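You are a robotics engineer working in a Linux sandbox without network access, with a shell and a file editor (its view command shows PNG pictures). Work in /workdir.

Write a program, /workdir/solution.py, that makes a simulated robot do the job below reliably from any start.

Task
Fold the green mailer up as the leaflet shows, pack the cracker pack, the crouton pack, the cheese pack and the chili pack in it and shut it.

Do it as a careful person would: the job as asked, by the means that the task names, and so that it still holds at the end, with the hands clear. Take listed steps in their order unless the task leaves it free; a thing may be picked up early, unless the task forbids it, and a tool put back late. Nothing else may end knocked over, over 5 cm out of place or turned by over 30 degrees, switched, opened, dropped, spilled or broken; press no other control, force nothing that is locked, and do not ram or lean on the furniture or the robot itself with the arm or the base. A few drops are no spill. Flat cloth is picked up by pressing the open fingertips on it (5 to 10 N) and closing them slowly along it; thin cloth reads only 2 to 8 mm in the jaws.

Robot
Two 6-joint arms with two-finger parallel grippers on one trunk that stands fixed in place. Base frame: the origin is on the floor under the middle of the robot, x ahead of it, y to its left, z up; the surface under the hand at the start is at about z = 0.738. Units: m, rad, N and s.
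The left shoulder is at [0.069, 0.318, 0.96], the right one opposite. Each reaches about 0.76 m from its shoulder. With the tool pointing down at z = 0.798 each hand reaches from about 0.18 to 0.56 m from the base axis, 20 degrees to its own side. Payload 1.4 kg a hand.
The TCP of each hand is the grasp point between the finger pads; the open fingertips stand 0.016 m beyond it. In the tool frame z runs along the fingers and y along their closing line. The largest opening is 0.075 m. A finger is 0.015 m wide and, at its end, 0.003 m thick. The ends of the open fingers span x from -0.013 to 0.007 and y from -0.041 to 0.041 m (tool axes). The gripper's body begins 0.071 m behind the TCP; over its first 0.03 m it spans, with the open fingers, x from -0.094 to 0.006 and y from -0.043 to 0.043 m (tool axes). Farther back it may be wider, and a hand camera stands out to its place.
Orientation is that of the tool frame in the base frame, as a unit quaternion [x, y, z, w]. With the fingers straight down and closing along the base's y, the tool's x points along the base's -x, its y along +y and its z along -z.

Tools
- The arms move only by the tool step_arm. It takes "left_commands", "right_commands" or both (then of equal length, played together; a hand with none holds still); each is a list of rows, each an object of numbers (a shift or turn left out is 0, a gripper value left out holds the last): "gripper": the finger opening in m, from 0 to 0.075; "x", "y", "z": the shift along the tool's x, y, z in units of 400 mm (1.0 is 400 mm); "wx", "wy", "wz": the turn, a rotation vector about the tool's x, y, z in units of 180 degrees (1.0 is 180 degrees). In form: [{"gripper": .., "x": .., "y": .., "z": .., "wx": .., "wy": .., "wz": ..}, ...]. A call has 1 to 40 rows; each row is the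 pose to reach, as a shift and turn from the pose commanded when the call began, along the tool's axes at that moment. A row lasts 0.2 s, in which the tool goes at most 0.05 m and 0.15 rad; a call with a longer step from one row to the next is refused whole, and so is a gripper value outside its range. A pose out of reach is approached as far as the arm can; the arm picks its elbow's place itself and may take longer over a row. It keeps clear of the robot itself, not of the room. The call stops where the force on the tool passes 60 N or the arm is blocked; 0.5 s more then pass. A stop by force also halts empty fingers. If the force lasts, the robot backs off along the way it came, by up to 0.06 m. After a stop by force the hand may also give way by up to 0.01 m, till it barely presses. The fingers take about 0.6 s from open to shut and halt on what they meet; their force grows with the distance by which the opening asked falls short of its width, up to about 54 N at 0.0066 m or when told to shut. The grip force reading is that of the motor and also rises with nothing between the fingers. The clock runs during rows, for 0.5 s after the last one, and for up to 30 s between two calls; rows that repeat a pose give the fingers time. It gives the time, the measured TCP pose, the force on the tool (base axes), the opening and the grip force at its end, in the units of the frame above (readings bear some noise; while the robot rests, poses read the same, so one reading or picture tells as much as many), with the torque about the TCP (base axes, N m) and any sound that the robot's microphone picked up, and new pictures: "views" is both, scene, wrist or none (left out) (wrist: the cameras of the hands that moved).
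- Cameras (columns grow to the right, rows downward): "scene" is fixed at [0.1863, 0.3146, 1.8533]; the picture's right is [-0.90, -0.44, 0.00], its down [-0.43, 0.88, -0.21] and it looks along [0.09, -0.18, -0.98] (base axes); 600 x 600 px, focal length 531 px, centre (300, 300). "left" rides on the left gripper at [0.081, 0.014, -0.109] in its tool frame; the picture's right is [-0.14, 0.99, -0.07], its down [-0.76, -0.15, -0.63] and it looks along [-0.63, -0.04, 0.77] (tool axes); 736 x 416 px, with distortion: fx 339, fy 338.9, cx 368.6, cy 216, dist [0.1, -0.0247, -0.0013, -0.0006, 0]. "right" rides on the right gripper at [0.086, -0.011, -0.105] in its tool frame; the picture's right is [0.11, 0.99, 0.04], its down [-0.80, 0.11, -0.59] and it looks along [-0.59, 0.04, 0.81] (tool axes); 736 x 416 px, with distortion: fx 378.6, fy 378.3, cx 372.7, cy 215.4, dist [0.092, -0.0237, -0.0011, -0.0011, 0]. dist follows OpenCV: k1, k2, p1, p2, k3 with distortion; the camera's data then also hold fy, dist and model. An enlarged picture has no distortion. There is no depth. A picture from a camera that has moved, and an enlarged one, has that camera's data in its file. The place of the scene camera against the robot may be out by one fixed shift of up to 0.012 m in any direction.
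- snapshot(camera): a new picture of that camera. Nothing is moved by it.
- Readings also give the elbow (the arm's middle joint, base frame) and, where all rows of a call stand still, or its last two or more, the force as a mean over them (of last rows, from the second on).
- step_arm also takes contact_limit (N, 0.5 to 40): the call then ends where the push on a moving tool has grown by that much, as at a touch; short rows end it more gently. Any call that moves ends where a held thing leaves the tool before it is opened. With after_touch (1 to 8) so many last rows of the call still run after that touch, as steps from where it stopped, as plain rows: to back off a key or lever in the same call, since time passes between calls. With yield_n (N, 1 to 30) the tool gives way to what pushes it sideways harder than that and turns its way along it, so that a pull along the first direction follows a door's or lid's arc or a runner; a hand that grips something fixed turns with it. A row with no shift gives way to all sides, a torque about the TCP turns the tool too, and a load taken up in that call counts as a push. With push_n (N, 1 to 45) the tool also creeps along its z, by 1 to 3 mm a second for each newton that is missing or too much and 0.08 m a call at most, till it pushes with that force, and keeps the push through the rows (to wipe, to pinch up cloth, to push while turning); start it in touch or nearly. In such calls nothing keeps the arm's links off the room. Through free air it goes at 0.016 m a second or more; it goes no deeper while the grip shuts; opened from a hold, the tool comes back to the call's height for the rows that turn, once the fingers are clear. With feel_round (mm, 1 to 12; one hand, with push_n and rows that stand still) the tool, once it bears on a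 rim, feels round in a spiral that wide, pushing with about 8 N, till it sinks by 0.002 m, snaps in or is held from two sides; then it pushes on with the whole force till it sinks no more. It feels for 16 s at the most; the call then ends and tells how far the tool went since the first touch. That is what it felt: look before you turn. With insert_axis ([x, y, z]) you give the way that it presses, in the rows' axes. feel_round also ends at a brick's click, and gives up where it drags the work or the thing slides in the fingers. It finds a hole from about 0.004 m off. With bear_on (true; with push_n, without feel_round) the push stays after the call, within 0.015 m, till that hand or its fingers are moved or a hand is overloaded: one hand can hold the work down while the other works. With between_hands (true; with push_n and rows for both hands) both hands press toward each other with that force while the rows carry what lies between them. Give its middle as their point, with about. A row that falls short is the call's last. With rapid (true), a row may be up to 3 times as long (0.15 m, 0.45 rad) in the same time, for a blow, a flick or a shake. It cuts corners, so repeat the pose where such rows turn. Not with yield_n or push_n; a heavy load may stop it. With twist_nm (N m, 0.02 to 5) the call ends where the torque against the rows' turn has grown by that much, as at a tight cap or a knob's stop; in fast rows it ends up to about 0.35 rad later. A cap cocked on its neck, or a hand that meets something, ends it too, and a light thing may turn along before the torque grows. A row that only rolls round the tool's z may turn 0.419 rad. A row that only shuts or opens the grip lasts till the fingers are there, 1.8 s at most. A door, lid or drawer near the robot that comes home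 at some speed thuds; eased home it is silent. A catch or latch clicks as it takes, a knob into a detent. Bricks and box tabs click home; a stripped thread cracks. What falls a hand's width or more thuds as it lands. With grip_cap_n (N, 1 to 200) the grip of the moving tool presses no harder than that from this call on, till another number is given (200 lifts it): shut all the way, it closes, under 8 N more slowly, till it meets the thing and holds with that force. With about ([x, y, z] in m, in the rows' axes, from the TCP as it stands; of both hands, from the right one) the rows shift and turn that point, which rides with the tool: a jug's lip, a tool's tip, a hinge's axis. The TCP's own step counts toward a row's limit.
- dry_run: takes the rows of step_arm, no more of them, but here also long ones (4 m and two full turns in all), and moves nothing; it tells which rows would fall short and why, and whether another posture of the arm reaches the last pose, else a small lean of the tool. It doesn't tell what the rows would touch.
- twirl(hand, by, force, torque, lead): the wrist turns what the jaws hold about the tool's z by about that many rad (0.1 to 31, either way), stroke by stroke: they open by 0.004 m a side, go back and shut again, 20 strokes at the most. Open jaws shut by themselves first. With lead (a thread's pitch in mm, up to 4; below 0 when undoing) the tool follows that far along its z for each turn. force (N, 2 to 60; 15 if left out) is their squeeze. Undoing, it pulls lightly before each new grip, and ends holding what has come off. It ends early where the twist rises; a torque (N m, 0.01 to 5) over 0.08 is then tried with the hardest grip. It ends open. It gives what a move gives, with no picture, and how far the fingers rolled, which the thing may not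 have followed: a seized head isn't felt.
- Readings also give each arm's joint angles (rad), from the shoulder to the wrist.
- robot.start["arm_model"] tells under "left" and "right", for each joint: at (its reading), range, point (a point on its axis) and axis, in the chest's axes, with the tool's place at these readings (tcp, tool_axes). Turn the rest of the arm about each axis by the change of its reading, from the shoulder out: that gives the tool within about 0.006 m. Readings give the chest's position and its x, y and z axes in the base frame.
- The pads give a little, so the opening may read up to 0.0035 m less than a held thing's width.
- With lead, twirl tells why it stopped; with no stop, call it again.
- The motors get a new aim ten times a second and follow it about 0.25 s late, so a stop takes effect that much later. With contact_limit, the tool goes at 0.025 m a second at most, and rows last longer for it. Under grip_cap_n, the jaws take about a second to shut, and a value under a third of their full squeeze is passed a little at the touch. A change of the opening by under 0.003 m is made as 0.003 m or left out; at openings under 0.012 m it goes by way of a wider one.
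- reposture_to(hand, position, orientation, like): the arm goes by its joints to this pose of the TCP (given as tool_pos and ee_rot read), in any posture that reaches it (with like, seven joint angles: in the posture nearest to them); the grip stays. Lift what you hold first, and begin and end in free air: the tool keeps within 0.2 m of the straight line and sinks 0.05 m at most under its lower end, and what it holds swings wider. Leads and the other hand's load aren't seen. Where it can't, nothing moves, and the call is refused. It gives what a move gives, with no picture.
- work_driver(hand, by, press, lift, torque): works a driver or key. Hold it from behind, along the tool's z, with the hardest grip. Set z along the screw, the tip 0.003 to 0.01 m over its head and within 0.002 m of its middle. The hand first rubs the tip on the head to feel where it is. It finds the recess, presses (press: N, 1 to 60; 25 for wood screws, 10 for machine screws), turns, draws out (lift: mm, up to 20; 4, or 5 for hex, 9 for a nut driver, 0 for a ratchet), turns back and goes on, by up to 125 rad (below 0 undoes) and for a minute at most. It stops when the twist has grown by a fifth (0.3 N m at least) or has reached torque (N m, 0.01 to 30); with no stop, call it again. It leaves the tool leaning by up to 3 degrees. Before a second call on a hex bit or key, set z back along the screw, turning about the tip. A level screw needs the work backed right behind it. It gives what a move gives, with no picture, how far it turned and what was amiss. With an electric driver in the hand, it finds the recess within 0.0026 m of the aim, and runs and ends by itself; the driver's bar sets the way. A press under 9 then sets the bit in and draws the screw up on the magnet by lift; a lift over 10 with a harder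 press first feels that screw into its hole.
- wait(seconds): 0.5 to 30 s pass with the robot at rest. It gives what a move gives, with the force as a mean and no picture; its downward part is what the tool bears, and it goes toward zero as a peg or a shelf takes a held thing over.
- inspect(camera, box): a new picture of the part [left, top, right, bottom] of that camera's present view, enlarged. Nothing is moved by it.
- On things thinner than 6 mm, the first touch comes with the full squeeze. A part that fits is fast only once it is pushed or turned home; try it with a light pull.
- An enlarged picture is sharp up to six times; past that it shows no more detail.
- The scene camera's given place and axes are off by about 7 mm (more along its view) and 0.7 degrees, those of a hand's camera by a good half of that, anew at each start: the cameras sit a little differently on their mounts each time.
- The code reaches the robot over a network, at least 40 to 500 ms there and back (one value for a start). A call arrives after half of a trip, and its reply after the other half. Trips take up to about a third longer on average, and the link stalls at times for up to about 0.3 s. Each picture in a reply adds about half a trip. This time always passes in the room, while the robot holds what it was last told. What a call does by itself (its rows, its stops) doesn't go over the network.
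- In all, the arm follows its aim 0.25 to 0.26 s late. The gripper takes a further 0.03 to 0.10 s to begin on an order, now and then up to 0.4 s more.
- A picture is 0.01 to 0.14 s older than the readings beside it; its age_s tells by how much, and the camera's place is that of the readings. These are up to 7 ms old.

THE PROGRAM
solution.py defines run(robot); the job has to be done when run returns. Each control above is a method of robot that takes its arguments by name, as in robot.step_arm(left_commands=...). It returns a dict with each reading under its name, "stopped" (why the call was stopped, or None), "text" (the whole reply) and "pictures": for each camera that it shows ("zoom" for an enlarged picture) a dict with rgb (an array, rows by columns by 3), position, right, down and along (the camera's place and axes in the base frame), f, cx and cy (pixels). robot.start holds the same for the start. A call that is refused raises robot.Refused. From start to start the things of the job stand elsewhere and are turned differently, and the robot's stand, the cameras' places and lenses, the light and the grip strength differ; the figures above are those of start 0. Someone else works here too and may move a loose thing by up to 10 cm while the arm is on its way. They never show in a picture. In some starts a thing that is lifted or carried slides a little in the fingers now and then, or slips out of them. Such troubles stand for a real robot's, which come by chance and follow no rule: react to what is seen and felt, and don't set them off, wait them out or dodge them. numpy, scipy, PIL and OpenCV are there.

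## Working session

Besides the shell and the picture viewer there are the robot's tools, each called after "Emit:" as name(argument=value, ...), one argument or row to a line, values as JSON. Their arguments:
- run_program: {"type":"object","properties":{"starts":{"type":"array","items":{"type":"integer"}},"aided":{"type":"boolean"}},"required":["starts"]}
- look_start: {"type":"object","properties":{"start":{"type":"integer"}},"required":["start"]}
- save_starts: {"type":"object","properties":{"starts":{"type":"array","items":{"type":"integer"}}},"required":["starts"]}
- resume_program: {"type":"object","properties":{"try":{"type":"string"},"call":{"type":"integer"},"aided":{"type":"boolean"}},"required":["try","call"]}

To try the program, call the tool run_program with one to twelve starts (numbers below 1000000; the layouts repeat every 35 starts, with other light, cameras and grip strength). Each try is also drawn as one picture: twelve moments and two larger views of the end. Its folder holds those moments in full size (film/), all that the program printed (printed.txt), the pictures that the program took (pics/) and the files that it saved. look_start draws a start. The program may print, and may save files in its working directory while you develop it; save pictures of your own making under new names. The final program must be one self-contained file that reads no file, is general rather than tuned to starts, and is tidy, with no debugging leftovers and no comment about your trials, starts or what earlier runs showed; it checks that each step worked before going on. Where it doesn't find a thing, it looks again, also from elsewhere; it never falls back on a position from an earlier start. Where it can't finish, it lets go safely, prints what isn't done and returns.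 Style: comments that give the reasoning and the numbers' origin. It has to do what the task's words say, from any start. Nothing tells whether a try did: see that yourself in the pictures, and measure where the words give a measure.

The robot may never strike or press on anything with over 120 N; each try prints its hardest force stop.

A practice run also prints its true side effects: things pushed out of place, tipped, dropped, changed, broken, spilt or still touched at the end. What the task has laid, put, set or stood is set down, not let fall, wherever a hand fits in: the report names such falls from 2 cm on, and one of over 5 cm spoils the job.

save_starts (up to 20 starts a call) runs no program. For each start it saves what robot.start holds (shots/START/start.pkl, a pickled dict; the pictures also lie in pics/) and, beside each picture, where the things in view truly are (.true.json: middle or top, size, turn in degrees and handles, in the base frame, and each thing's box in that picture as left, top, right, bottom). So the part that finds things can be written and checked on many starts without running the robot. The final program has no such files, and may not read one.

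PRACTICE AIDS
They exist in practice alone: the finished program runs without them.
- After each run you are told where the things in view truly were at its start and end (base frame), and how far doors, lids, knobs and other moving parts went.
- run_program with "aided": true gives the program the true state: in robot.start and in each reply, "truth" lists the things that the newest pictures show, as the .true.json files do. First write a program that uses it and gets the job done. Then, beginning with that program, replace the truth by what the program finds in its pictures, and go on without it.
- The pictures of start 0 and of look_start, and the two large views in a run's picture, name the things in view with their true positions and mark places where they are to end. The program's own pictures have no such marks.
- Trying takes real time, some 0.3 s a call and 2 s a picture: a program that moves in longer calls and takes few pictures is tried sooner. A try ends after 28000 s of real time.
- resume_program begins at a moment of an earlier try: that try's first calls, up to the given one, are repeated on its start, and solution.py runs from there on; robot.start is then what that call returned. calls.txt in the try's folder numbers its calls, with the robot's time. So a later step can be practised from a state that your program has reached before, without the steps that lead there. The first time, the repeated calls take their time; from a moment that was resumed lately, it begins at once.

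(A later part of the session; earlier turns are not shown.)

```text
truly, parts that move: green mailer tuck flap turns from 90 (shut) to 0 (open) degrees: -0 at the start, -0 to -0 on the way, 0 at the end; green mailer lid turns from 90 (shut) to 0 (open) degrees: -0 at the start, -0 to -0 on the way, 0 at the end; green mailer left lid wing turns from 90 (shut) to 0 (open) degrees: 0 at the start, 0 to 0 on the way, 0 at the end; green mailer right lid wing turns from 90 (shut) to 0 (open) degrees: 0 at the start, 0 to 0 on the way, 0 at the end; green mailer back wall turns from 90 (shut) to 0 (open) degrees: -0 at the start, -0.1 to 2.3 on the way, -0 at the end; green mailer left back ear turns from 90 (shut) to 0 (open) degrees: 0 at the start, 0 to 165.7 on the way, 90.2 at the end; green mailer right back ear turns from 90 (shut) to 0 (open) degrees: 0 at the start, 0 to 158.3 on the way, 93 at the end; green mailer left outer wall turns from 90 (shut) to 0 (open) degrees: 0 at the start, 0 to 2.3 on the way, 0.6 at the end

start 90: the program ran to its end; ended at 1471 s after 769 calls; force stops 0; side effects: none; picture: runs/112_start90/film.png
truly, at the start (base frame, m): green mailer middle [0.321, 0.07, 0.749], turned -97.0 degrees; cracker pack middle [0.389, 0.424, 0.757], turned 80.0 degrees; green mailer inside top [0.325, 0.07, 0.75], turned -97.0 degrees; crouton pack middle [0.303, 0.39, 0.757], turned 79.0 degrees; cheese pack middle [0.289, -0.258, 0.756], turned 118.0 degrees; chili pack middle [0.375, -0.337, 0.755], turned -100.0 degrees; green mailer right wall top middle [0.299, -0.098, 0.749], turned to 0.0 degrees (shut 90.0, open 0.0); green mailer right outer wall middle [0.304, -0.064, 0.749], turned to 0.0 degrees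 (shut 90.0, open 0.0); green mailer right inner wall middle [0.295, -0.132, 0.749], turned to 0.0 degrees (shut 90.0, open 0.0); green mailer right back ear middle [0.398, -0.069, 0.749], turned to 0.0 degrees (shut 90.0, open 0.0); green mailer left wall top middle [0.342, 0.239, 0.749], turned to 0.0 degrees (shut 90.0, open 0.0); green mailer left inner wall middle [0.347, 0.273, 0.749], turned to 0.0 degrees (shut 90.0, open 0.0); green mailer left outer wall middle [0.338, 0.204, 0.749], turned to 0.0 degrees (shut 90.0, open 0.0); green mailer right front ear middle [0.211, -0.045, 0.749], turned to -0.0 degrees (shut 90.0, open 0.0); green mailer left front ear middle [0.244, 0.21, 0.749], turned to -0.0 degrees (shut 90.0, open 0.0); green mailer left back ear middle [0.431, 0.186, 0.749], turned to 0.0 degrees (shut 90.0, open 0.0)
truly, at the end (base frame, m): green mailer middle [0.46, -0.003, 0.749], turned -93.0 degrees; green mailer right wall top middle [0.454, -0.103, 0.812], turned to 91.0 degrees (shut 90.0, open 0.0); green mailer left wall top middle [0.465, 0.097, 0.812], turned to 90.6 degrees (shut 90.0, open 0.0); green mailer right lid wing middle [0.454, -0.096, 0.786], turned to 89.0 degrees (shut 90.0, open 0.0); green mailer right outer wall middle [0.454, -0.107, 0.781], turned to 89.6 degrees (shut 90.0, open 0.0); green mailer right inner wall middle [0.454, -0.1, 0.781], turned to 88.3 degrees (shut 90.0, open 0.0); green mailer left lid wing middle [0.465, 0.089, 0.786], turned to 89.0 degrees (shut 90.0, open 0.0); green mailer left outer wall middle [0.466, 0.1, 0.781], turned to 89.6 degrees (shut 90.0, open 0.0); green mailer left inner wall middle [0.465, 0.093, 0.781], turned to 88.8 degrees (shut 90.0, open 0.0); green mailer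 front wall middle [0.395, 0.0, 0.78], turned to 89.2 degrees (shut 90.0, open 0.0); green mailer tuck flap middle [0.398, 0.0, 0.779], turned to 88.7 degrees (shut 90.0, open 0.0); green mailer lid middle [0.46, -0.003, 0.809], turned to 90.9 degrees (shut 90.0, open 0.0); green mailer back wall middle [0.523, -0.007, 0.78], turned to 91.2 degrees (shut 90.0, open 0.0)
truly, parts that move: green mailer right wall top turns from 90 (shut) to 0 (open) degrees: 0 at the start, 0 to 98.9 on the way, 91 at the end; green mailer right outer wall turns from 90 (shut) to 0 (open) degrees: 0 at the start, 0 to 90.4 on the way, 89.6 at the end; green mailer right inner wall turns from 90 (shut) to 0 (open) degrees: 0 at the start, 0 to 110.6 on the way, 88.3 at the end; green mailer right back ear turns from 90 (shut) to 0 (open) degrees: 0 at the start, 0 to 157.5 on the way, 89.6 at the end; green mailer left wall top turns from 90 (shut) to 0 (open) degrees: 0 at the start, 0 to 98.8 on the way, 90.6 at the end; green mailer left inner wall turns from 90 (shut) to 0 (open) degrees: 0 at the start, 0 to 111.3 on the way, 88.8 at the end; green mailer left outer wall turns from 90 (shut) to 0 (open) degrees: 0 at the start, 0 to 90.4 on the way, 89.6 at the end; green mailer right front ear turns from 90 (shut) to 0 (open) degrees: -0 at the start, -1.1 to 160.2 on the way, 89.6 at the end

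start 91: the program ran to its end; ended at 1573 s after 835 calls; force stops 0; side effects: none; picture: runs/112_start91/film.png
truly, at the start (base frame, m): green mailer middle [0.426, 0.087, 0.744], turned -50.0 degrees; cracker pack middle [0.496, -0.244, 0.752], turned 102.0 degrees; green mailer inside top [0.429, 0.09, 0.746], turned -50.0 degrees; crouton pack middle [0.469, 0.402, 0.752], turned -69.0 degrees; cheese pack middle [0.612, 0.398, 0.752], turned 174.0 degrees; chili pack middle [0.429, -0.32, 0.751], turned 77.0 degrees; green mailer left inner wall middle [0.296, 0.245, 0.744], turned to 0.0 degrees (shut 90.0, open 0.0); green mailer left wall top middle [0.318, 0.218, 0.744], turned to 0.0 degrees (shut 90.0, open 0.0); green mailer left back ear middle [0.417, 0.246, 0.744], turned to 0.0 degrees (shut 90.0, open 0.0); green mailer left outer wall middle [0.34, 0.191, 0.744], turned to 0.0 degrees (shut 90.0, open 0.0); wooden taster spoon middle [0.443, 0.785, 0.792], turned -95.0 degrees; green mailer left lid wing middle [0.499, 0.298, 0.744], turned to 0.0 degrees (shut 90.0, open 0.0); green mailer right front ear middle [0.435, -0.072, 0.744], turned to -0.0 degrees (shut 90.0, open 0.0)
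truly, at the end (base frame, m): green mailer middle [0.456, -0.016, 0.744], turned -96.0 degrees; green mailer right wall top middle [0.446, -0.115, 0.807], turned to 90.8 degrees (shut 90.0, open 0.0); green mailer right lid wing middle [0.447, -0.107, 0.781], turned to 89.0 degrees (shut 90.0, open 0.0); green mailer right outer wall middle [0.445, -0.118, 0.776], turned to 89.6 degrees (shut 90.0, open 0.0); green mailer right inner wall middle [0.446, -0.111, 0.776], turned to 88.5 degrees (shut 90.0, open 0.0); green mailer left wall top middle [0.467, 0.084, 0.807], turned to 90.7 degrees (shut 90.0, open 0.0); green mailer front wall middle [0.392, -0.009, 0.776], turned to 89.3 degrees (shut 90.0, open 0.0); green mailer tuck flap middle [0.396, -0.009, 0.775], turned to 88.3 degrees (shut 90.0, open 0.0); green mailer left lid wing middle [0.467, 0.076, 0.781], turned to 89.0 degrees (shut 90.0, open 0.0); green mailer left outer wall middle [0.468, 0.087, 0.776], turned to 89.6 degrees (shut 90.0, open 0.0); green mailer left inner wall middle [0.467, 0.08, 0.776], turned to 88.7 degrees (shut 90.0, open 0.0); green mailer lid middle [0.457, -0.016, 0.805], turned to 91.3 degrees (shut 90.0, open 0.0); green mailer back wall middle [0.52, -0.022, 0.776], turned to 90.9 degrees (shut 90.0, open 0.0)
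truly, parts that move: green mailer left inner wall turns from 90 (shut) to 0 (open) degrees: 0 at the start, 0 to 109.8 on the way, 88.7 at the end; green mailer left wall top turns from 90 (shut) to 0 (open) degrees: 0 at the start, 0 to 98.7 on the way, 90.7 at the end; green mailer left back ear turns from 90 (shut) to 0 (open) degrees: 0 at the start, 0 to 156.2 on the way, 89.6 at the end; green mailer left outer wall turns from 90 (shut) to 0 (open) degrees: 0 at the start, 0 to 90.4 on the way, 89.6 at the end; green mailer left lid wing turns from 90 (shut) to 0 (open) degrees: 0 at the start, 0 to 96.6 on the way, 89 at the end; green mailer right front ear turns from 90 (shut) to 0 (open) degrees: -0 at the start, -2.7 to 162.5 on the way, 89.6 at the end; green mailer left front ear turns from 90 (shut) to 0 (open) degrees: -0 at the start, -2.7 to 161.9 on the way, 89.6 at the end; green mailer back wall turns from 90 (shut) to 0 (open) degrees: -0 at the start, -0.1 to 91.3 on the way, 90.9 at the end

start 92: the program ran to its end; ended at 683 s after 366 calls; force stops 0; side effects: tb box back is still touched; picture: runs/112_start92/film.png
truly, at the start (base frame, m): green mailer middle [0.293, 0.141, 0.751], turned -107.0 degrees; cracker pack middle [0.099, 0.518, 0.758], turned -30.0 degrees; green mailer inside top [0.297, 0.14, 0.753], turned -107.0 degrees; crouton pack middle [0.443, 0.408, 0.758], turned 74.0 degrees; cheese pack middle [0.509, -0.196, 0.758], turned 80.0 degrees; chili pack middle [0.34, -0.155, 0.758], turned 165.0 degrees; green mailer right outer wall middle [0.254, 0.012, 0.751], turned to 0.0 degrees (shut 90.0, open 0.0); green mailer right wall top middle [0.243, -0.021, 0.751], turned to 0.0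 degrees (shut 90.0, open 0.0); green mailer right inner wall middle [0.234, -0.054, 0.751], turned to 0.0 degrees (shut 90.0, open 0.0); green mailer right back ear middle [0.346, -0.009, 0.751], turned to 0.0 degrees (shut 90.0, open 0.0); green mailer right front ear middle [0.165, 0.046, 0.751], turned to -0.0 degrees (shut 90.0, open 0.0); green mailer back wall middle [0.385, 0.114, 0.751], turned to -0.0 degrees (shut 90.0, open 0.0); green mailer right lid wing middle [0.442, -0.025, 0.751], turned to 0.0 degrees (shut 90.0, open 0.0); green mailer front wall middle [0.202, 0.169, 0.751], turned to 0.0 degrees (shut 90.0, open 0.0); green mailer lid middle [0.474, 0.086, 0.751], turned to -0.0 degrees (shut 90.0, open 0.0); green mailer left outer wall middle [0.332, 0.271, 0.751], turned to 0.0 degrees (shut 90.0, open 0.0)
truly, at the end (base frame, m): green mailer middle [0.338, -0.001, 0.751], turned -127.0 degrees; green mailer inside top [0.341, -0.003, 0.753], turned -127.0 degrees; crouton pack middle [0.509, 0.421, 0.758], turned 15.0 degrees; cheese pack middle [0.33, -0.436, 0.758], turned -27.0 degrees; chili pack middle [0.42, -0.373, 0.758], turned 169.0 degrees; green mailer back wall middle [0.415, -0.058, 0.751], turned to -0.0 degrees (shut 90.0, open 0.0); green mailer lid middle [0.49, -0.114, 0.751], turned to 0.0 degrees (shut 90.0, open 0.0); green mailer right back ear middle [0.337, -0.16, 0.751], turned to 0.0 degrees (shut 90.0, open 0.0); green mailer left back ear middle [0.49, 0.046, 0.758], turned to 13.5 degrees (shut 90.0, open 0.0); green mailer right lid wing middle [0.423, -0.207, 0.751], turned to 0.0 degrees (shut 90.0, open 0.0); green mailer right outer wall middle [0.258, -0.109, 0.751], turned to 0.0 degrees (shut 90.0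, open 0.0); green mailer left lid wing middle [0.56, -0.022, 0.751], turned to 0.0 degrees (shut 90.0, open 0.0); green mailer left outer wall middle [0.418, 0.108, 0.751], turned to 0.0 degrees (shut 90.0, open 0.0); green mailer right wall top middle [0.237, -0.137, 0.751], turned to -0.0 degrees (shut 90.0, open 0.0); green mailer front wall middle [0.262, 0.056, 0.751], turned to -0.0 degrees (shut 90.0, open 0.0); green mailer tuck flap middle [0.563, -0.167, 0.751], turned to -0.0 degrees (shut 90.0, open 0.0)
truly, parts that move: green mailer right outer wall turns from 90 (shut) to 0 (open) degrees: 0 at the start, 0 to 0 on the way, 0 at the end; green mailer right wall top turns from 90 (shut) to 0 (open) degrees: 0 at the start, 0 to 0 on the way, -0 at the end; green mailer right inner wall turns from 90 (shut) to 0 (open) degrees: 0 at the start, 0 to 0 on the way, 0 at the end; green mailer right back ear turns from 90 (shut) to 0 (open) degrees: 0 at the start, 0 to 0 on the way, 0 at the end; green mailer right front ear turns from 90 (shut) to 0 (open) degrees: -0 at the start, -0 to -0 on the way, 0 at the end; green mailer back wall turns from 90 (shut) to 0 (open) degrees: -0 at the start, -0 to -0 on the way, -0 at the end; green mailer right lid wing turns from 90 (shut) to 0 (open) degrees: 0 at the start, 0 to 0 on the way, 0 at the end; green mailer front wall turns from 90 (shut) to 0 (open) degrees: 0 at the start, 0 to 0 on the way, -0 at the end

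start 93: the program ran to its end; ended at 1580 s after 818 calls; force stops 0; side effects: none; picture: runs/112_start93/film.png
truly, at the start (base frame, m): green mailer middle [0.395, 0.09, 0.735], turned -101.0 degrees; cracker pack middle [0.314, 0.357, 0.743], turned -119.0 degrees; green mailer inside top [0.399, 0.089, 0.736], turned -101.0 degrees; crouton pack middle [0.647, -0.245, 0.743], turned -145.0 degrees; cheese pack middle [0.293, -0.243, 0.742], turned -49.0 degrees; chili pack middle [0.377, 0.408, 0.741], turned -57.0 degrees; green mailer right front ear middle [0.278, -0.018, 0.735], turned to -0.0 degrees (shut 90.0, open 0.0); green mailer right wall top middle [0.362, -0.077, 0.735], turned to 0.0 degrees (shut 90.0, open 0.0); green mailer right outer wall middle [0.369, -0.043, 0.735], turned to 0.0 degrees (shut 90.0, open 0.0); green mailer left front ear middle [0.327, 0.234, 0.735], turned to -0.0 degrees (shut 90.0, open 0.0); green mailer right inner wall middle [0.356, -0.111, 0.735], turned to 0.0 degrees (shut 90.0, open 0.0); green mailer front wall middle [0.301, 0.108, 0.735], turned to 0.0 degrees (shut 90.0, open 0.0); green mailer left outer wall middle [0.42, 0.222, 0.735], turned to 0.0 degrees (shut 90.0, open 0.0); green mailer left wall top middle [0.427, 0.257, 0.735], turned to 0.0 degrees (shut 90.0, open 0.0); green mailer left inner wall middle [0.433, 0.29, 0.735], turned to 0.0 degrees (shut 90.0, open 0.0); green mailer right back ear middle [0.463, -0.054, 0.735], turned to 0.0 degrees (shut 90.0, open 0.0)
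truly, at the end (base frame, m): green mailer middle [0.452, -0.007, 0.735], turned -97.0 degrees; green mailer right wall top middle [0.439, -0.107, 0.798], turned to 91.0 degrees (shut 90.0, open 0.0); green mailer right lid wing middle [0.44, -0.099, 0.772], turned to 89.0 degrees (shut 90.0, open 0.0); green mailer right outer wall middle [0.439, -0.11, 0.767], turned to 89.6 degrees (shut 90.0, open 0.0); green mailer right inner wall middle [0.44, -0.103, 0.767], turned to 88.4 degrees (shut 90.0, open 0.0); green mailer left wall top middle [0.465, 0.092, 0.798], turned to 91.3 degrees (shut 90.0, open 0.0); green mailer left lid wing middle [0.464, 0.084, 0.772], turned to 89.0 degrees (shut 90.0, open 0.0); green mailer left outer wall middle [0.465, 0.095, 0.767], turned to 89.6 degrees (shut 90.0, open 0.0); green mailer left inner wall middle [0.464, 0.088, 0.767], turned to 88.0 degrees (shut 90.0, open 0.0); green mailer front wall middle [0.388, 0.001, 0.766], turned to 89.3 degrees (shut 90.0, open 0.0); green mailer tuck flap middle [0.391, 0.0, 0.765], turned to 88.5 degrees (shut 90.0, open 0.0); green mailer lid middle [0.452, -0.008, 0.795], turned to 91.1 degrees (shut 90.0, open 0.0); green mailer back wall middle [0.515, -0.015, 0.766], turned to 91.1 degrees (shut 90.0, open 0.0)
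truly, parts that move: green mailer right front ear turns from 90 (shut) to 0 (open) degrees: -0 at the start, -1.4 to 161.8 on the way, 89.6 at the end; green mailer right wall top turns from 90 (shut) to 0 (open) degrees: 0 at the start, 0 to 99.1 on the way, 91 at the end; green mailer right outer wall turns from 90 (shut) to 0 (open) degrees: 0 at the start, 0 to 90.4 on the way, 89.6 at the end; green mailer left front ear turns from 90 (shut) to 0 (open) degrees: -0 at the start, -1.4 to 161.1 on the way, 89.6 at the end; green mailer right inner wall turns from 90 (shut) to 0 (open) degrees: 0 at the start, 0 to 109.1 on the way, 88.4 at the end; green mailer front wall turns from 90 (shut) to 0 (open) degrees: 0 at the start, 0 to 135 on the way, 89.3 at the end; green mailer left outer wall turns from 90 (shut) to 0 (open) degrees: 0 at the start, 0 to 90.4 on the way, 89.6 at the end; green mailer left wall top turns from 90 (shut) to 0 (open) degrees: 0 at the start, 0 to 99.1 on the way, 91.3 at the end

start 94: the program ran to its end; ended at 1864 s after 840 calls; force stops 0; side effects: none; picture: runs/112_start94/film.png
truly, at the start (base frame, m): green mailer middle [0.345, 0.13, 0.744], turned -109.0 degrees; cracker pack middle [0.601, -0.35, 0.752], turned -74.0 degrees; green mailer inside top [0.349, 0.128, 0.746], turned -109.0 degrees; crouton pack middle [0.403, 0.452, 0.752], turned -163.0 degrees; cheese pack middle [0.36, -0.217, 0.751], turned 141.0 degrees; chili pack middle [0.253, 0.402, 0.751], turned 154.0 degrees; green mailer right inner wall middle [0.28, -0.064, 0.744], turned to 0.0 degrees (shut 90.0, open 0.0); green mailer right wall top middle [0.291, -0.031, 0.744], turned to 0.0 degrees (shut 90.0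, open 0.0); green mailer left front ear middle [0.297, 0.281, 0.744], turned to -0.0 degrees (shut 90.0, open 0.0); green mailer left outer wall middle [0.388, 0.257, 0.744], turned to 0.0 degrees (shut 90.0, open 0.0); green mailer left wall top middle [0.399, 0.291, 0.744], turned to 0.0 degrees (shut 90.0, open 0.0); green mailer right outer wall middle [0.302, 0.002, 0.744], turned to 0.0 degrees (shut 90.0, open 0.0); green mailer left inner wall middle [0.41, 0.323, 0.744], turned to 0.0 degrees (shut 90.0, open 0.0); green mailer right front ear middle [0.215, 0.038, 0.744], turned to -0.0 degrees (shut 90.0, open 0.0); green mailer right back ear middle [0.394, -0.022, 0.744], turned to 0.0 degrees (shut 90.0, open 0.0); green mailer left back ear middle [0.476, 0.221, 0.744], turned to 0.0 degrees (shut 90.0, open 0.0)
truly, at the end (base frame, m): green mailer middle [0.455, 0.002, 0.744], turned -89.0 degrees; green mailer left wall top middle [0.454, 0.102, 0.807], turned to 90.5 degrees (shut 90.0, open 0.0); green mailer right wall top middle [0.456, -0.098, 0.807], turned to 90.1 degrees (shut 90.0, open 0.0); green mailer left lid wing middle [0.454, 0.094, 0.781], turned to 89.0 degrees (shut 90.0, open 0.0); green mailer left outer wall middle [0.454, 0.105, 0.776], turned to 89.6 degrees (shut 90.0, open 0.0); green mailer left inner wall middle [0.454, 0.098, 0.776], turned to 88.9 degrees (shut 90.0, open 0.0); green mailer right lid wing middle [0.456, -0.091, 0.781], turned to 89.0 degrees (shut 90.0, open 0.0); green mailer right outer wall middle [0.456, -0.102, 0.776], turned to 89.6 degrees (shut 90.0, open 0.0); green mailer right inner wall middle [0.456, -0.095, 0.776], turned to 89.3 degrees (shut 90.0, open 0.0); green mailer front wall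 middle [0.391, 0.001, 0.776], turned to 89.3 degrees (shut 90.0, open 0.0); green mailer tuck flap middle [0.394, 0.001, 0.775], turned to 88.5 degrees (shut 90.0, open 0.0); green mailer lid middle [0.456, 0.002, 0.805], turned to 91.1 degrees (shut 90.0, open 0.0); green mailer back wall middle [0.518, 0.003, 0.776], turned to 91.0 degrees (shut 90.0, open 0.0)
truly, parts that move: green mailer right inner wall turns from 90 (shut) to 0 (open) degrees: 0 at the start, 0 to 110 on the way, 89.3 at the end; green mailer right wall top turns from 90 (shut) to 0 (open) degrees: 0 at the start, 0 to 99 on the way, 90.1 at the end; green mailer left front ear turns from 90 (shut) to 0 (open) degrees: -0 at the start, -1.3 to 160.2 on the way, 89.6 at the end; green mailer left outer wall turns from 90 (shut) to 0 (open) degrees: 0 at the start, 0 to 90.4 on the way, 89.6 at the end; green mailer left wall top turns from 90 (shut) to 0 (open) degrees: 0 at the start, 0 to 99.1 on the way, 90.5 at the end; green mailer right outer wall turns from 90 (shut) to 0 (open) degrees: 0 at the start, 0 to 90.4 on the way, 89.6 at the end; green mailer left inner wall turns from 90 (shut) to 0 (open) degrees: 0 at the start, 0 to 109.9 on the way, 88.9 at the end; green mailer right front ear turns from 90 (shut) to 0 (open) degrees: -0 at the start, -1.3 to 158.7 on the way, 89.6 at the end

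start 95: the program ran to its end; ended at 1711 s after 921 calls; force stops 0; side effects: none; picture: runs/112_start95/film.png
truly, at the start (base frame, m): green mailer middle [0.354, 0.217, 0.737], turned -125.0 degrees; cracker pack middle [0.548, 0.456, 0.745], turned 105.0 degrees; green mailer inside top [0.357, 0.215, 0.738], turned -125.0 degrees; crouton pack middle [0.453, -0.197, 0.745], turned -62.0 degrees; cheese pack middle [0.496, -0.056, 0.743], turned -159.0 degrees; chili pack middle [0.359, 0.531, 0.744], turned 38.0 degrees; green mailer front wall middle [0.276, 0.272, 0.737], turned to 0.0 degrees (shut 90.0, open 0.0); green mailer left front ear middle [0.35, 0.377, 0.737], turned to -0.0 degrees (shut 90.0, open 0.0); green mailer left outer wall middle [0.431, 0.328, 0.737], turned to 0.0 degrees (shut 90.0, open 0.0); green mailer right front ear middle [0.203, 0.166, 0.737], turned to -0.0 degrees (shut 90.0, open 0.0); green mailer left wall top middle [0.451, 0.357, 0.737], turned to 0.0 degrees (shut 90.0, open 0.0); green mailer left inner wall middle [0.471, 0.385, 0.737], turned to 0.0 degrees (shut 90.0, open 0.0); green mailer right outer wall middle [0.277, 0.107, 0.737], turned to 0.0 degrees (shut 90.0, open 0.0); green mailer back wall middle [0.433, 0.163, 0.737], turned to -0.0 degrees (shut 90.0, open 0.0); green mailer left back ear middle [0.505, 0.269, 0.737], turned to 0.0 degrees (shut 90.0, open 0.0); green mailer right wall top middle [0.257, 0.078, 0.737], turned to 0.0 degrees (shut 90.0, open 0.0)
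truly, at the end (base frame, m): green mailer middle [0.438, 0.002, 0.737], turned -92.0 degrees; green mailer right wall top middle [0.434, -0.098, 0.8], turned to 90.3 degrees (shut 90.0, open 0.0); green mailer left wall top middle [0.441, 0.102, 0.8], turned to 90.6 degrees (shut 90.0, open 0.0); green mailer right lid wing middle [0.435, -0.09, 0.774], turned to 89.0 degrees (shut 90.0, open 0.0); green mailer left lid wing middle [0.441, 0.095, 0.774], turned to 89.0 degrees (shut 90.0, open 0.0); green mailer right outer wall middle [0.434, -0.101, 0.769], turned to 89.6 degrees (shut 90.0, open 0.0); green mailer left outer wall middle [0.441, 0.106, 0.769], turned to 89.6 degrees (shut 90.0, open 0.0); green mailer right inner wall middle [0.435, -0.094, 0.769], turned to 89.1 degrees (shut 90.0, open 0.0); green mailer left inner wall middle [0.441, 0.099, 0.769], turned to 88.7 degrees (shut 90.0, open 0.0); green mailer front wall middle [0.373, 0.004, 0.768], turned to 89.4 degrees (shut 90.0, open 0.0); green mailer tuck flap middle [0.376, 0.004, 0.767], turned to 88.3 degrees (shut 90.0, open 0.0); green mailer lid middle [0.438, 0.002, 0.798], turned to 91.3 degrees (shut 90.0, open 0.0); green mailer back wall middle [0.501, 0.0, 0.769], turned to 90.9 degrees (shut 90.0, open 0.0)
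truly, parts that move: green mailer front wall turns from 90 (shut) to 0 (open) degrees: 0 at the start, 0 to 134.7 on the way, 89.4 at the end; green mailer left front ear turns from 90 (shut) to 0 (open) degrees: -0 at the start, -1 to 161.9 on the way, 89.6 at the end; green mailer left outer wall turns from 90 (shut) to 0 (open) degrees: 0 at the start, 0 to 90.4 on the way, 89.6 at the end; green mailer right front ear turns from 90 (shut) to 0 (open) degrees: -0 at the start, -1 to 158.6 on the way, 89.6 at the end; green mailer left wall top turns from 90 (shut) to 0 (open) degrees: 0 at the start, -0.2 to 98.7 on the way, 90.6 at the end; green mailer left inner wall turns from 90 (shut) to 0 (open) degrees: 0 at the start, -0.2 to 110.9 on the way, 88.7 at the end; green mailer right outer wall turns from 90 (shut) to 0 (open) degrees: 0 at the start, 0 to 90.4 on the way, 89.6 at the end; green mailer back wall turns from 90 (shut) to 0 (open) degrees: -0 at the start, -0.1 to 91.3 on the way, 90.9 at the end

start 96: the program ran to its end; ended at 632 s after 413 calls; force stops 0; side effects: tb box is still touched; picture: runs/112_start96/film.png
truly, at the start (base frame, m): green mailer middle [0.296, 0.192, 0.739], turned -91.0 degrees; cracker pack middle [0.163, 0.625, 0.747], turned 72.0 degrees; green mailer inside top [0.3, 0.192, 0.74], turned -91.0 degrees; crouton pack middle [0.463, -0.198, 0.747], turned 57.0 degrees; cheese pack middle [0.337, -0.225, 0.746], turned -164.0 degrees; chili pack middle [0.473, 0.479, 0.745], turned -143.0 degrees; dome lid middle [0.226, 0.842, 0.746], turned 64.0 degrees; dome lid middle [0.35, 0.819, 0.746], turned 77.0 degrees; wooden taster spoon middle [0.13, 0.896, 0.788], turned -83.0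 degrees; green mailer left inner wall middle [0.298, 0.397, 0.739], turned to 0.0 degrees (shut 90.0, open 0.0); green mailer left wall top middle [0.298, 0.362, 0.739], turned to 0.0 degrees (shut 90.0, open 0.0); green mailer left front ear middle [0.203, 0.322, 0.739], turned to -0.0 degrees (shut 90.0, open 0.0); wooden taster spoon middle [0.123, 0.949, 0.788], turned -83.0 degrees; green mailer left outer wall middle [0.297, 0.327, 0.739], turned to 0.0 degrees (shut 90.0, open 0.0); spoon holder middle [0.12, 0.975, 0.749], turned -83.0 degrees; green mailer left back ear middle [0.392, 0.32, 0.739], turned to 0.0 degrees (shut 90.0, open 0.0)
truly, at the end (base frame, m): green mailer middle [0.32, -0.008, 0.739], turned -86.0 degrees; cracker pack middle [0.163, 0.625, 0.747], turned 72.0 degrees; green mailer inside top [0.324, -0.008, 0.74], turned -86.0 degrees; crouton pack middle [0.508, -0.271, 0.747], turned 4.0 degrees; cheese pack middle [0.427, -0.341, 0.746], turned 173.0 degrees; chili pack middle [0.473, 0.479, 0.745], turned -143.0 degrees; green mailer back wall middle [0.415, -0.002, 0.739], turned to 0.0 degrees (shut 90.0, open 0.0); green mailer front wall middle [0.227, -0.015, 0.751], turned to 23.8 degrees (shut 90.0, open 0.0); green mailer right outer wall middle [0.329, -0.143, 0.739], turned to 0.5 degrees (shut 90.0, open 0.0); green mailer right back ear middle [0.421, -0.101, 0.768], turned to 90.4 degrees (shut 90.0, open 0.0); green mailer left back ear middle [0.407, 0.098, 0.768], turned to 90.3 degrees (shut 90.0, open 0.0); green mailer right front ear middle [0.237, -0.143, 0.751], turned to 0.4 degrees (shut 90.0, open 0.0); green mailer left outer wall middle [0.31, 0.126, 0.739], turned to 0.7 degrees (shut 90.0, open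 0.0); green mailer right wall top middle [0.331, -0.178, 0.74], turned to -0.0 degrees (shut 90.0, open 0.0); green mailer left front ear middle [0.219, 0.114, 0.751], turned to -0.1 degrees (shut 90.0, open 0.0); green mailer lid middle [0.509, 0.005, 0.739], turned to -0.0 degrees (shut 90.0, open 0.0)
truly, parts that move: green mailer left inner wall turns from 90 (shut) to 0 (open) degrees: 0 at the start, 0 to 0 on the way, -0 at the end; green mailer left wall top turns from 90 (shut) to 0 (open) degrees: 0 at the start, 0 to 0 on the way, 0 at the end; green mailer left front ear turns from 90 (shut) to 0 (open) degrees: -0 at the start, -0.1 to -0 on the way, -0.1 at the end; green mailer left outer wall turns from 90 (shut) to 0 (open) degrees: 0 at the start, 0 to 2.4 on the way, 0.7 at the end; green mailer left back ear turns from 90 (shut) to 0 (open) degrees: 0 at the start, 0 to 155 on the way, 90.3 at the end; green mailer front wall turns from 90 (shut) to 0 (open) degrees: 0 at the start, 0 to 28.8 on the way, 23.8 at the end; green mailer back wall turns from 90 (shut) to 0 (open) degrees: -0 at the start, -0.2 to 0.5 on the way, 0 at the end; green mailer left lid wing turns from 90 (shut) to 0 (open) degrees: 0 at the start, 0 to 0 on the way, 0 at the end

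start 97: the program ran to its end; ended at 1721 s after 851 calls; force stops 0; side effects: none; picture: runs/112_start97/film.png
truly, at the start (base frame, m): green mailer middle [0.375, -0.1, 0.738], turned -99.0 degrees; cracker pack middle [0.461, 0.213, 0.745], turned 103.0 degrees; green mailer inside top [0.379, -0.101, 0.739], turned -99.0 degrees; crouton pack middle [0.547, -0.379, 0.745], turned -76.0 degrees; cheese pack middle [0.629, 0.147, 0.744], turned 3.0 degrees; chili pack middle [0.343, -0.378, 0.744], turned 77.0 degrees; green mailer right outer wall middle [0.353, -0.234, 0.738], turned to 0.0 degrees (shut 90.0, open 0.0); green mailer right wall top middle [0.347, -0.268, 0.738], turned to 0.0 degrees (shut 90.0, open 0.0); green mailer right front ear middle [0.261, -0.212, 0.738], turned to -0.0 degrees (shut 90.0, open 0.0); green mailer right inner wall middle [0.342, -0.302, 0.738], turned to 0.0 degrees (shut 90.0, open 0.0); green mailer right back ear middle [0.447, -0.243, 0.738], turned to 0.0 degrees (shut 90.0, open 0.0); green mailer front wall middle [0.281, -0.085, 0.738], turned to 0.0 degrees (shut 90.0, open 0.0); green mailer back wall middle [0.47, -0.116, 0.738], turned to -0.0 degrees (shut 90.0, open 0.0); wooden taster spoon middle [0.484, 0.643, 0.785], turned -101.0 degrees; green mailer right lid wing middle [0.544, -0.246, 0.738], turned to 0.0 degrees (shut 90.0, open 0.0); green mailer lid middle [0.562, -0.132, 0.738], turned to -0.0 degrees (shut 90.0, open 0.0)
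truly, at the end (base frame, m): green mailer middle [0.448, 0.0, 0.738], turned -92.0 degrees; green mailer right wall top middle [0.445, -0.1, 0.8], turned to 93.8 degrees (shut 90.0, open 0.0); green mailer left wall top middle [0.451, 0.1, 0.801], turned to 90.9 degrees (shut 90.0, open 0.0); green mailer right lid wing middle [0.446, -0.092, 0.775], turned to 89.0 degrees (shut 90.0, open 0.0); green mailer right outer wall middle [0.445, -0.103, 0.769], turned to 89.6 degrees (shut 90.0, open 0.0); green mailer right inner wall middle [0.445, -0.096, 0.769], turned to 85.6 degrees (shut 90.0, open 0.0); green mailer left lid wing middle [0.451, 0.093, 0.775], turned to 89.0 degrees (shut 90.0, open 0.0); green mailer left outer wall middle [0.451, 0.104, 0.769], turned to 89.6 degrees (shut 90.0, open 0.0); green mailer left inner wall middle [0.451, 0.096, 0.77], turned to 88.4 degrees (shut 90.0, open 0.0); green mailer front wall middle [0.384, 0.002, 0.769], turned to 89.4 degrees (shut 90.0, open 0.0); green mailer tuck flap middle [0.387, 0.002, 0.768], turned to 88.4 degrees (shut 90.0, open 0.0); green mailer lid middle [0.449, 0.0, 0.798], turned to 91.1 degrees (shut 90.0, open 0.0); green mailer back wall middle [0.511, -0.002, 0.769], turned to 91.0 degrees (shut 90.0, open 0.0)
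truly, parts that move: green mailer right outer wall turns from 90 (shut) to 0 (open) degrees: 0 at the start, -0.1 to 90.4 on the way, 89.6 at the end; green mailer right wall top turns from 90 (shut) to 0 (open) degrees: 0 at the start, 0 to 98.9 on the way, 93.8 at the end; green mailer right front ear turns from 90 (shut) to 0 (open) degrees: -0 at the start, -1 to 163.2 on the way, 89.6 at the end; green mailer right inner wall turns from 90 (shut) to 0 (open) degrees: 0 at the start, 0 to 110.6 on the way, 85.6 at the end; green mailer right back ear turns from 90 (shut) to 0 (open) degrees: 0 at the start, 0 to 157.2 on the way, 89.6 at the end; green mailer front wall turns from 90 (shut) to 0 (open) degrees: 0 at the start, -2.2 to 134.7 on the way, 89.4 at the end; green mailer back wall turns from 90 (shut) to 0 (open) degrees: -0 at the start, -0.3 to 91.3 on the way, 91 at the end; green mailer right lid wing turns from 90 (shut) to 0 (open) degrees: 0 at the start, -0.4 to 94.3 on the way, 89 at the end

start 99: the program ran to its end; ended at 2233 s after 973 calls; force stops 0; side effects: none; picture: runs/112_start99/film.png
truly, at the start (base frame, m): green mailer middle [0.533, 0.031, 0.742], turned 56.0 degrees; cracker pack middle [0.389, 0.439, 0.749], turned 42.0 degrees; green mailer inside top [0.53, 0.034, 0.743], turned 56.0 degrees; crouton pack middle [0.521, 0.481, 0.749], turned -28.0 degrees; cheese pack middle [0.684, -0.099, 0.748], turned -176.0 degrees; chili pack middle [0.641, -0.298, 0.748], turned -63.0 degrees; green mailer tuck flap middle [0.302, 0.19, 0.742], turned to -0.0 degrees (shut 90.0, open 0.0); green mailer lid middle [0.377, 0.139, 0.742], turned to -0.0 degrees (shut 90.0, open 0.0); green mailer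 right lid wing middle [0.441, 0.235, 0.742], turned to 0.0 degrees (shut 90.0, open 0.0); green mailer left lid wing middle [0.311, 0.044, 0.742], turned to 0.0 degrees (shut 90.0, open 0.0); green mailer back wall middle [0.454, 0.085, 0.742], turned to -0.0 degrees (shut 90.0, open 0.0); green mailer right back ear middle [0.528, 0.191, 0.742], turned to 0.0 degrees (shut 90.0, open 0.0); green mailer left back ear middle [0.383, -0.021, 0.742], turned to 0.0 degrees (shut 90.0, open 0.0); green mailer left inner wall middle [0.418, -0.137, 0.742], turned to 0.0 degrees (shut 90.0, open 0.0); green mailer right outer wall middle [0.61, 0.143, 0.742], turned to 0.0 degrees (shut 90.0, open 0.0); green mailer right wall top middle [0.629, 0.171, 0.742], turned to 0.0 degrees (shut 90.0, open 0.0)
truly, at the end (base frame, m): green mailer middle [0.433, 0.001, 0.742], turned -91.0 degrees; cracker pack middle [0.462, -0.041, 0.752], turned -91.0 degrees; cheese pack middle [0.407, -0.032, 0.751], turned -91.0 degrees; green mailer left wall top middle [0.435, 0.101, 0.805], turned to 90.7 degrees (shut 90.0, open 0.0); green mailer left lid wing middle [0.431, 0.093, 0.817], turned to 88.2 degrees (shut 90.0, open 0.0); green mailer right wall top middle [0.43, -0.1, 0.805], turned to 90.0 degrees (shut 90.0, open 0.0); green mailer right lid wing middle [0.427, -0.092, 0.817], turned to 88.2 degrees (shut 90.0, open 0.0); green mailer left outer wall middle [0.435, 0.104, 0.773], turned to 89.6 degrees (shut 90.0, open 0.0); green mailer right outer wall middle [0.43, -0.103, 0.773], turned to 89.6 degrees (shut 90.0, open 0.0); green mailer right inner wall middle [0.43, -0.096, 0.774], turned to 89.4 degrees (shut 90.0, open 0.0); green mailer right front ear middle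 [0.395, -0.099, 0.772], turned to 89.6 degrees (shut 90.0, open 0.0); green mailer lid middle [0.442, 0.0, 0.836], turned to 58.7 degrees (shut 90.0, open 0.0); green mailer tuck flap middle [0.36, 0.002, 0.869], turned to 27.1 degrees (shut 90.0, open 0.0); green mailer back wall middle [0.496, -0.001, 0.773], turned to 90.9 degrees (shut 90.0, open 0.0); green mailer front wall middle [0.369, 0.002, 0.773], turned to 90.5 degrees (shut 90.0, open 0.0); leaflet middle [0.904, 0.237, 0.873], turned -84.0 degrees
truly, parts that move: green mailer tuck flap turns from 90 (shut) to 0 (open) degrees: -0 at the start, -8.5 to 56.8 on the way, 27.1 at the end; green mailer lid turns from 90 (shut) to 0 (open) degrees: -0 at the start, -1.8 to 88.2 on the way, 58.7 at the end; green mailer right lid wing turns from 90 (shut) to 0 (open) degrees: 0 at the start, 0 to 94.5 on the way, 88.2 at the end; green mailer left lid wing turns from 90 (shut) to 0 (open) degrees: 0 at the start, 0 to 96.3 on the way, 88.2 at the end; green mailer back wall turns from 90 (shut) to 0 (open) degrees: -0 at the start, -0.2 to 91.3 on the way, 90.9 at the end; green mailer right back ear turns from 90 (shut) to 0 (open) degrees: 0 at the start, 0 to 162.3 on the way, 89.6 at the end; green mailer left back ear turns from 90 (shut) to 0 (open) degrees: 0 at the start, 0 to 159.8 on the way, 89.6 at the end; green mailer left inner wall turns from 90 (shut) to 0 (open) degrees: 0 at the start, 0 to 107.6 on the way, 88.6 at the end
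```

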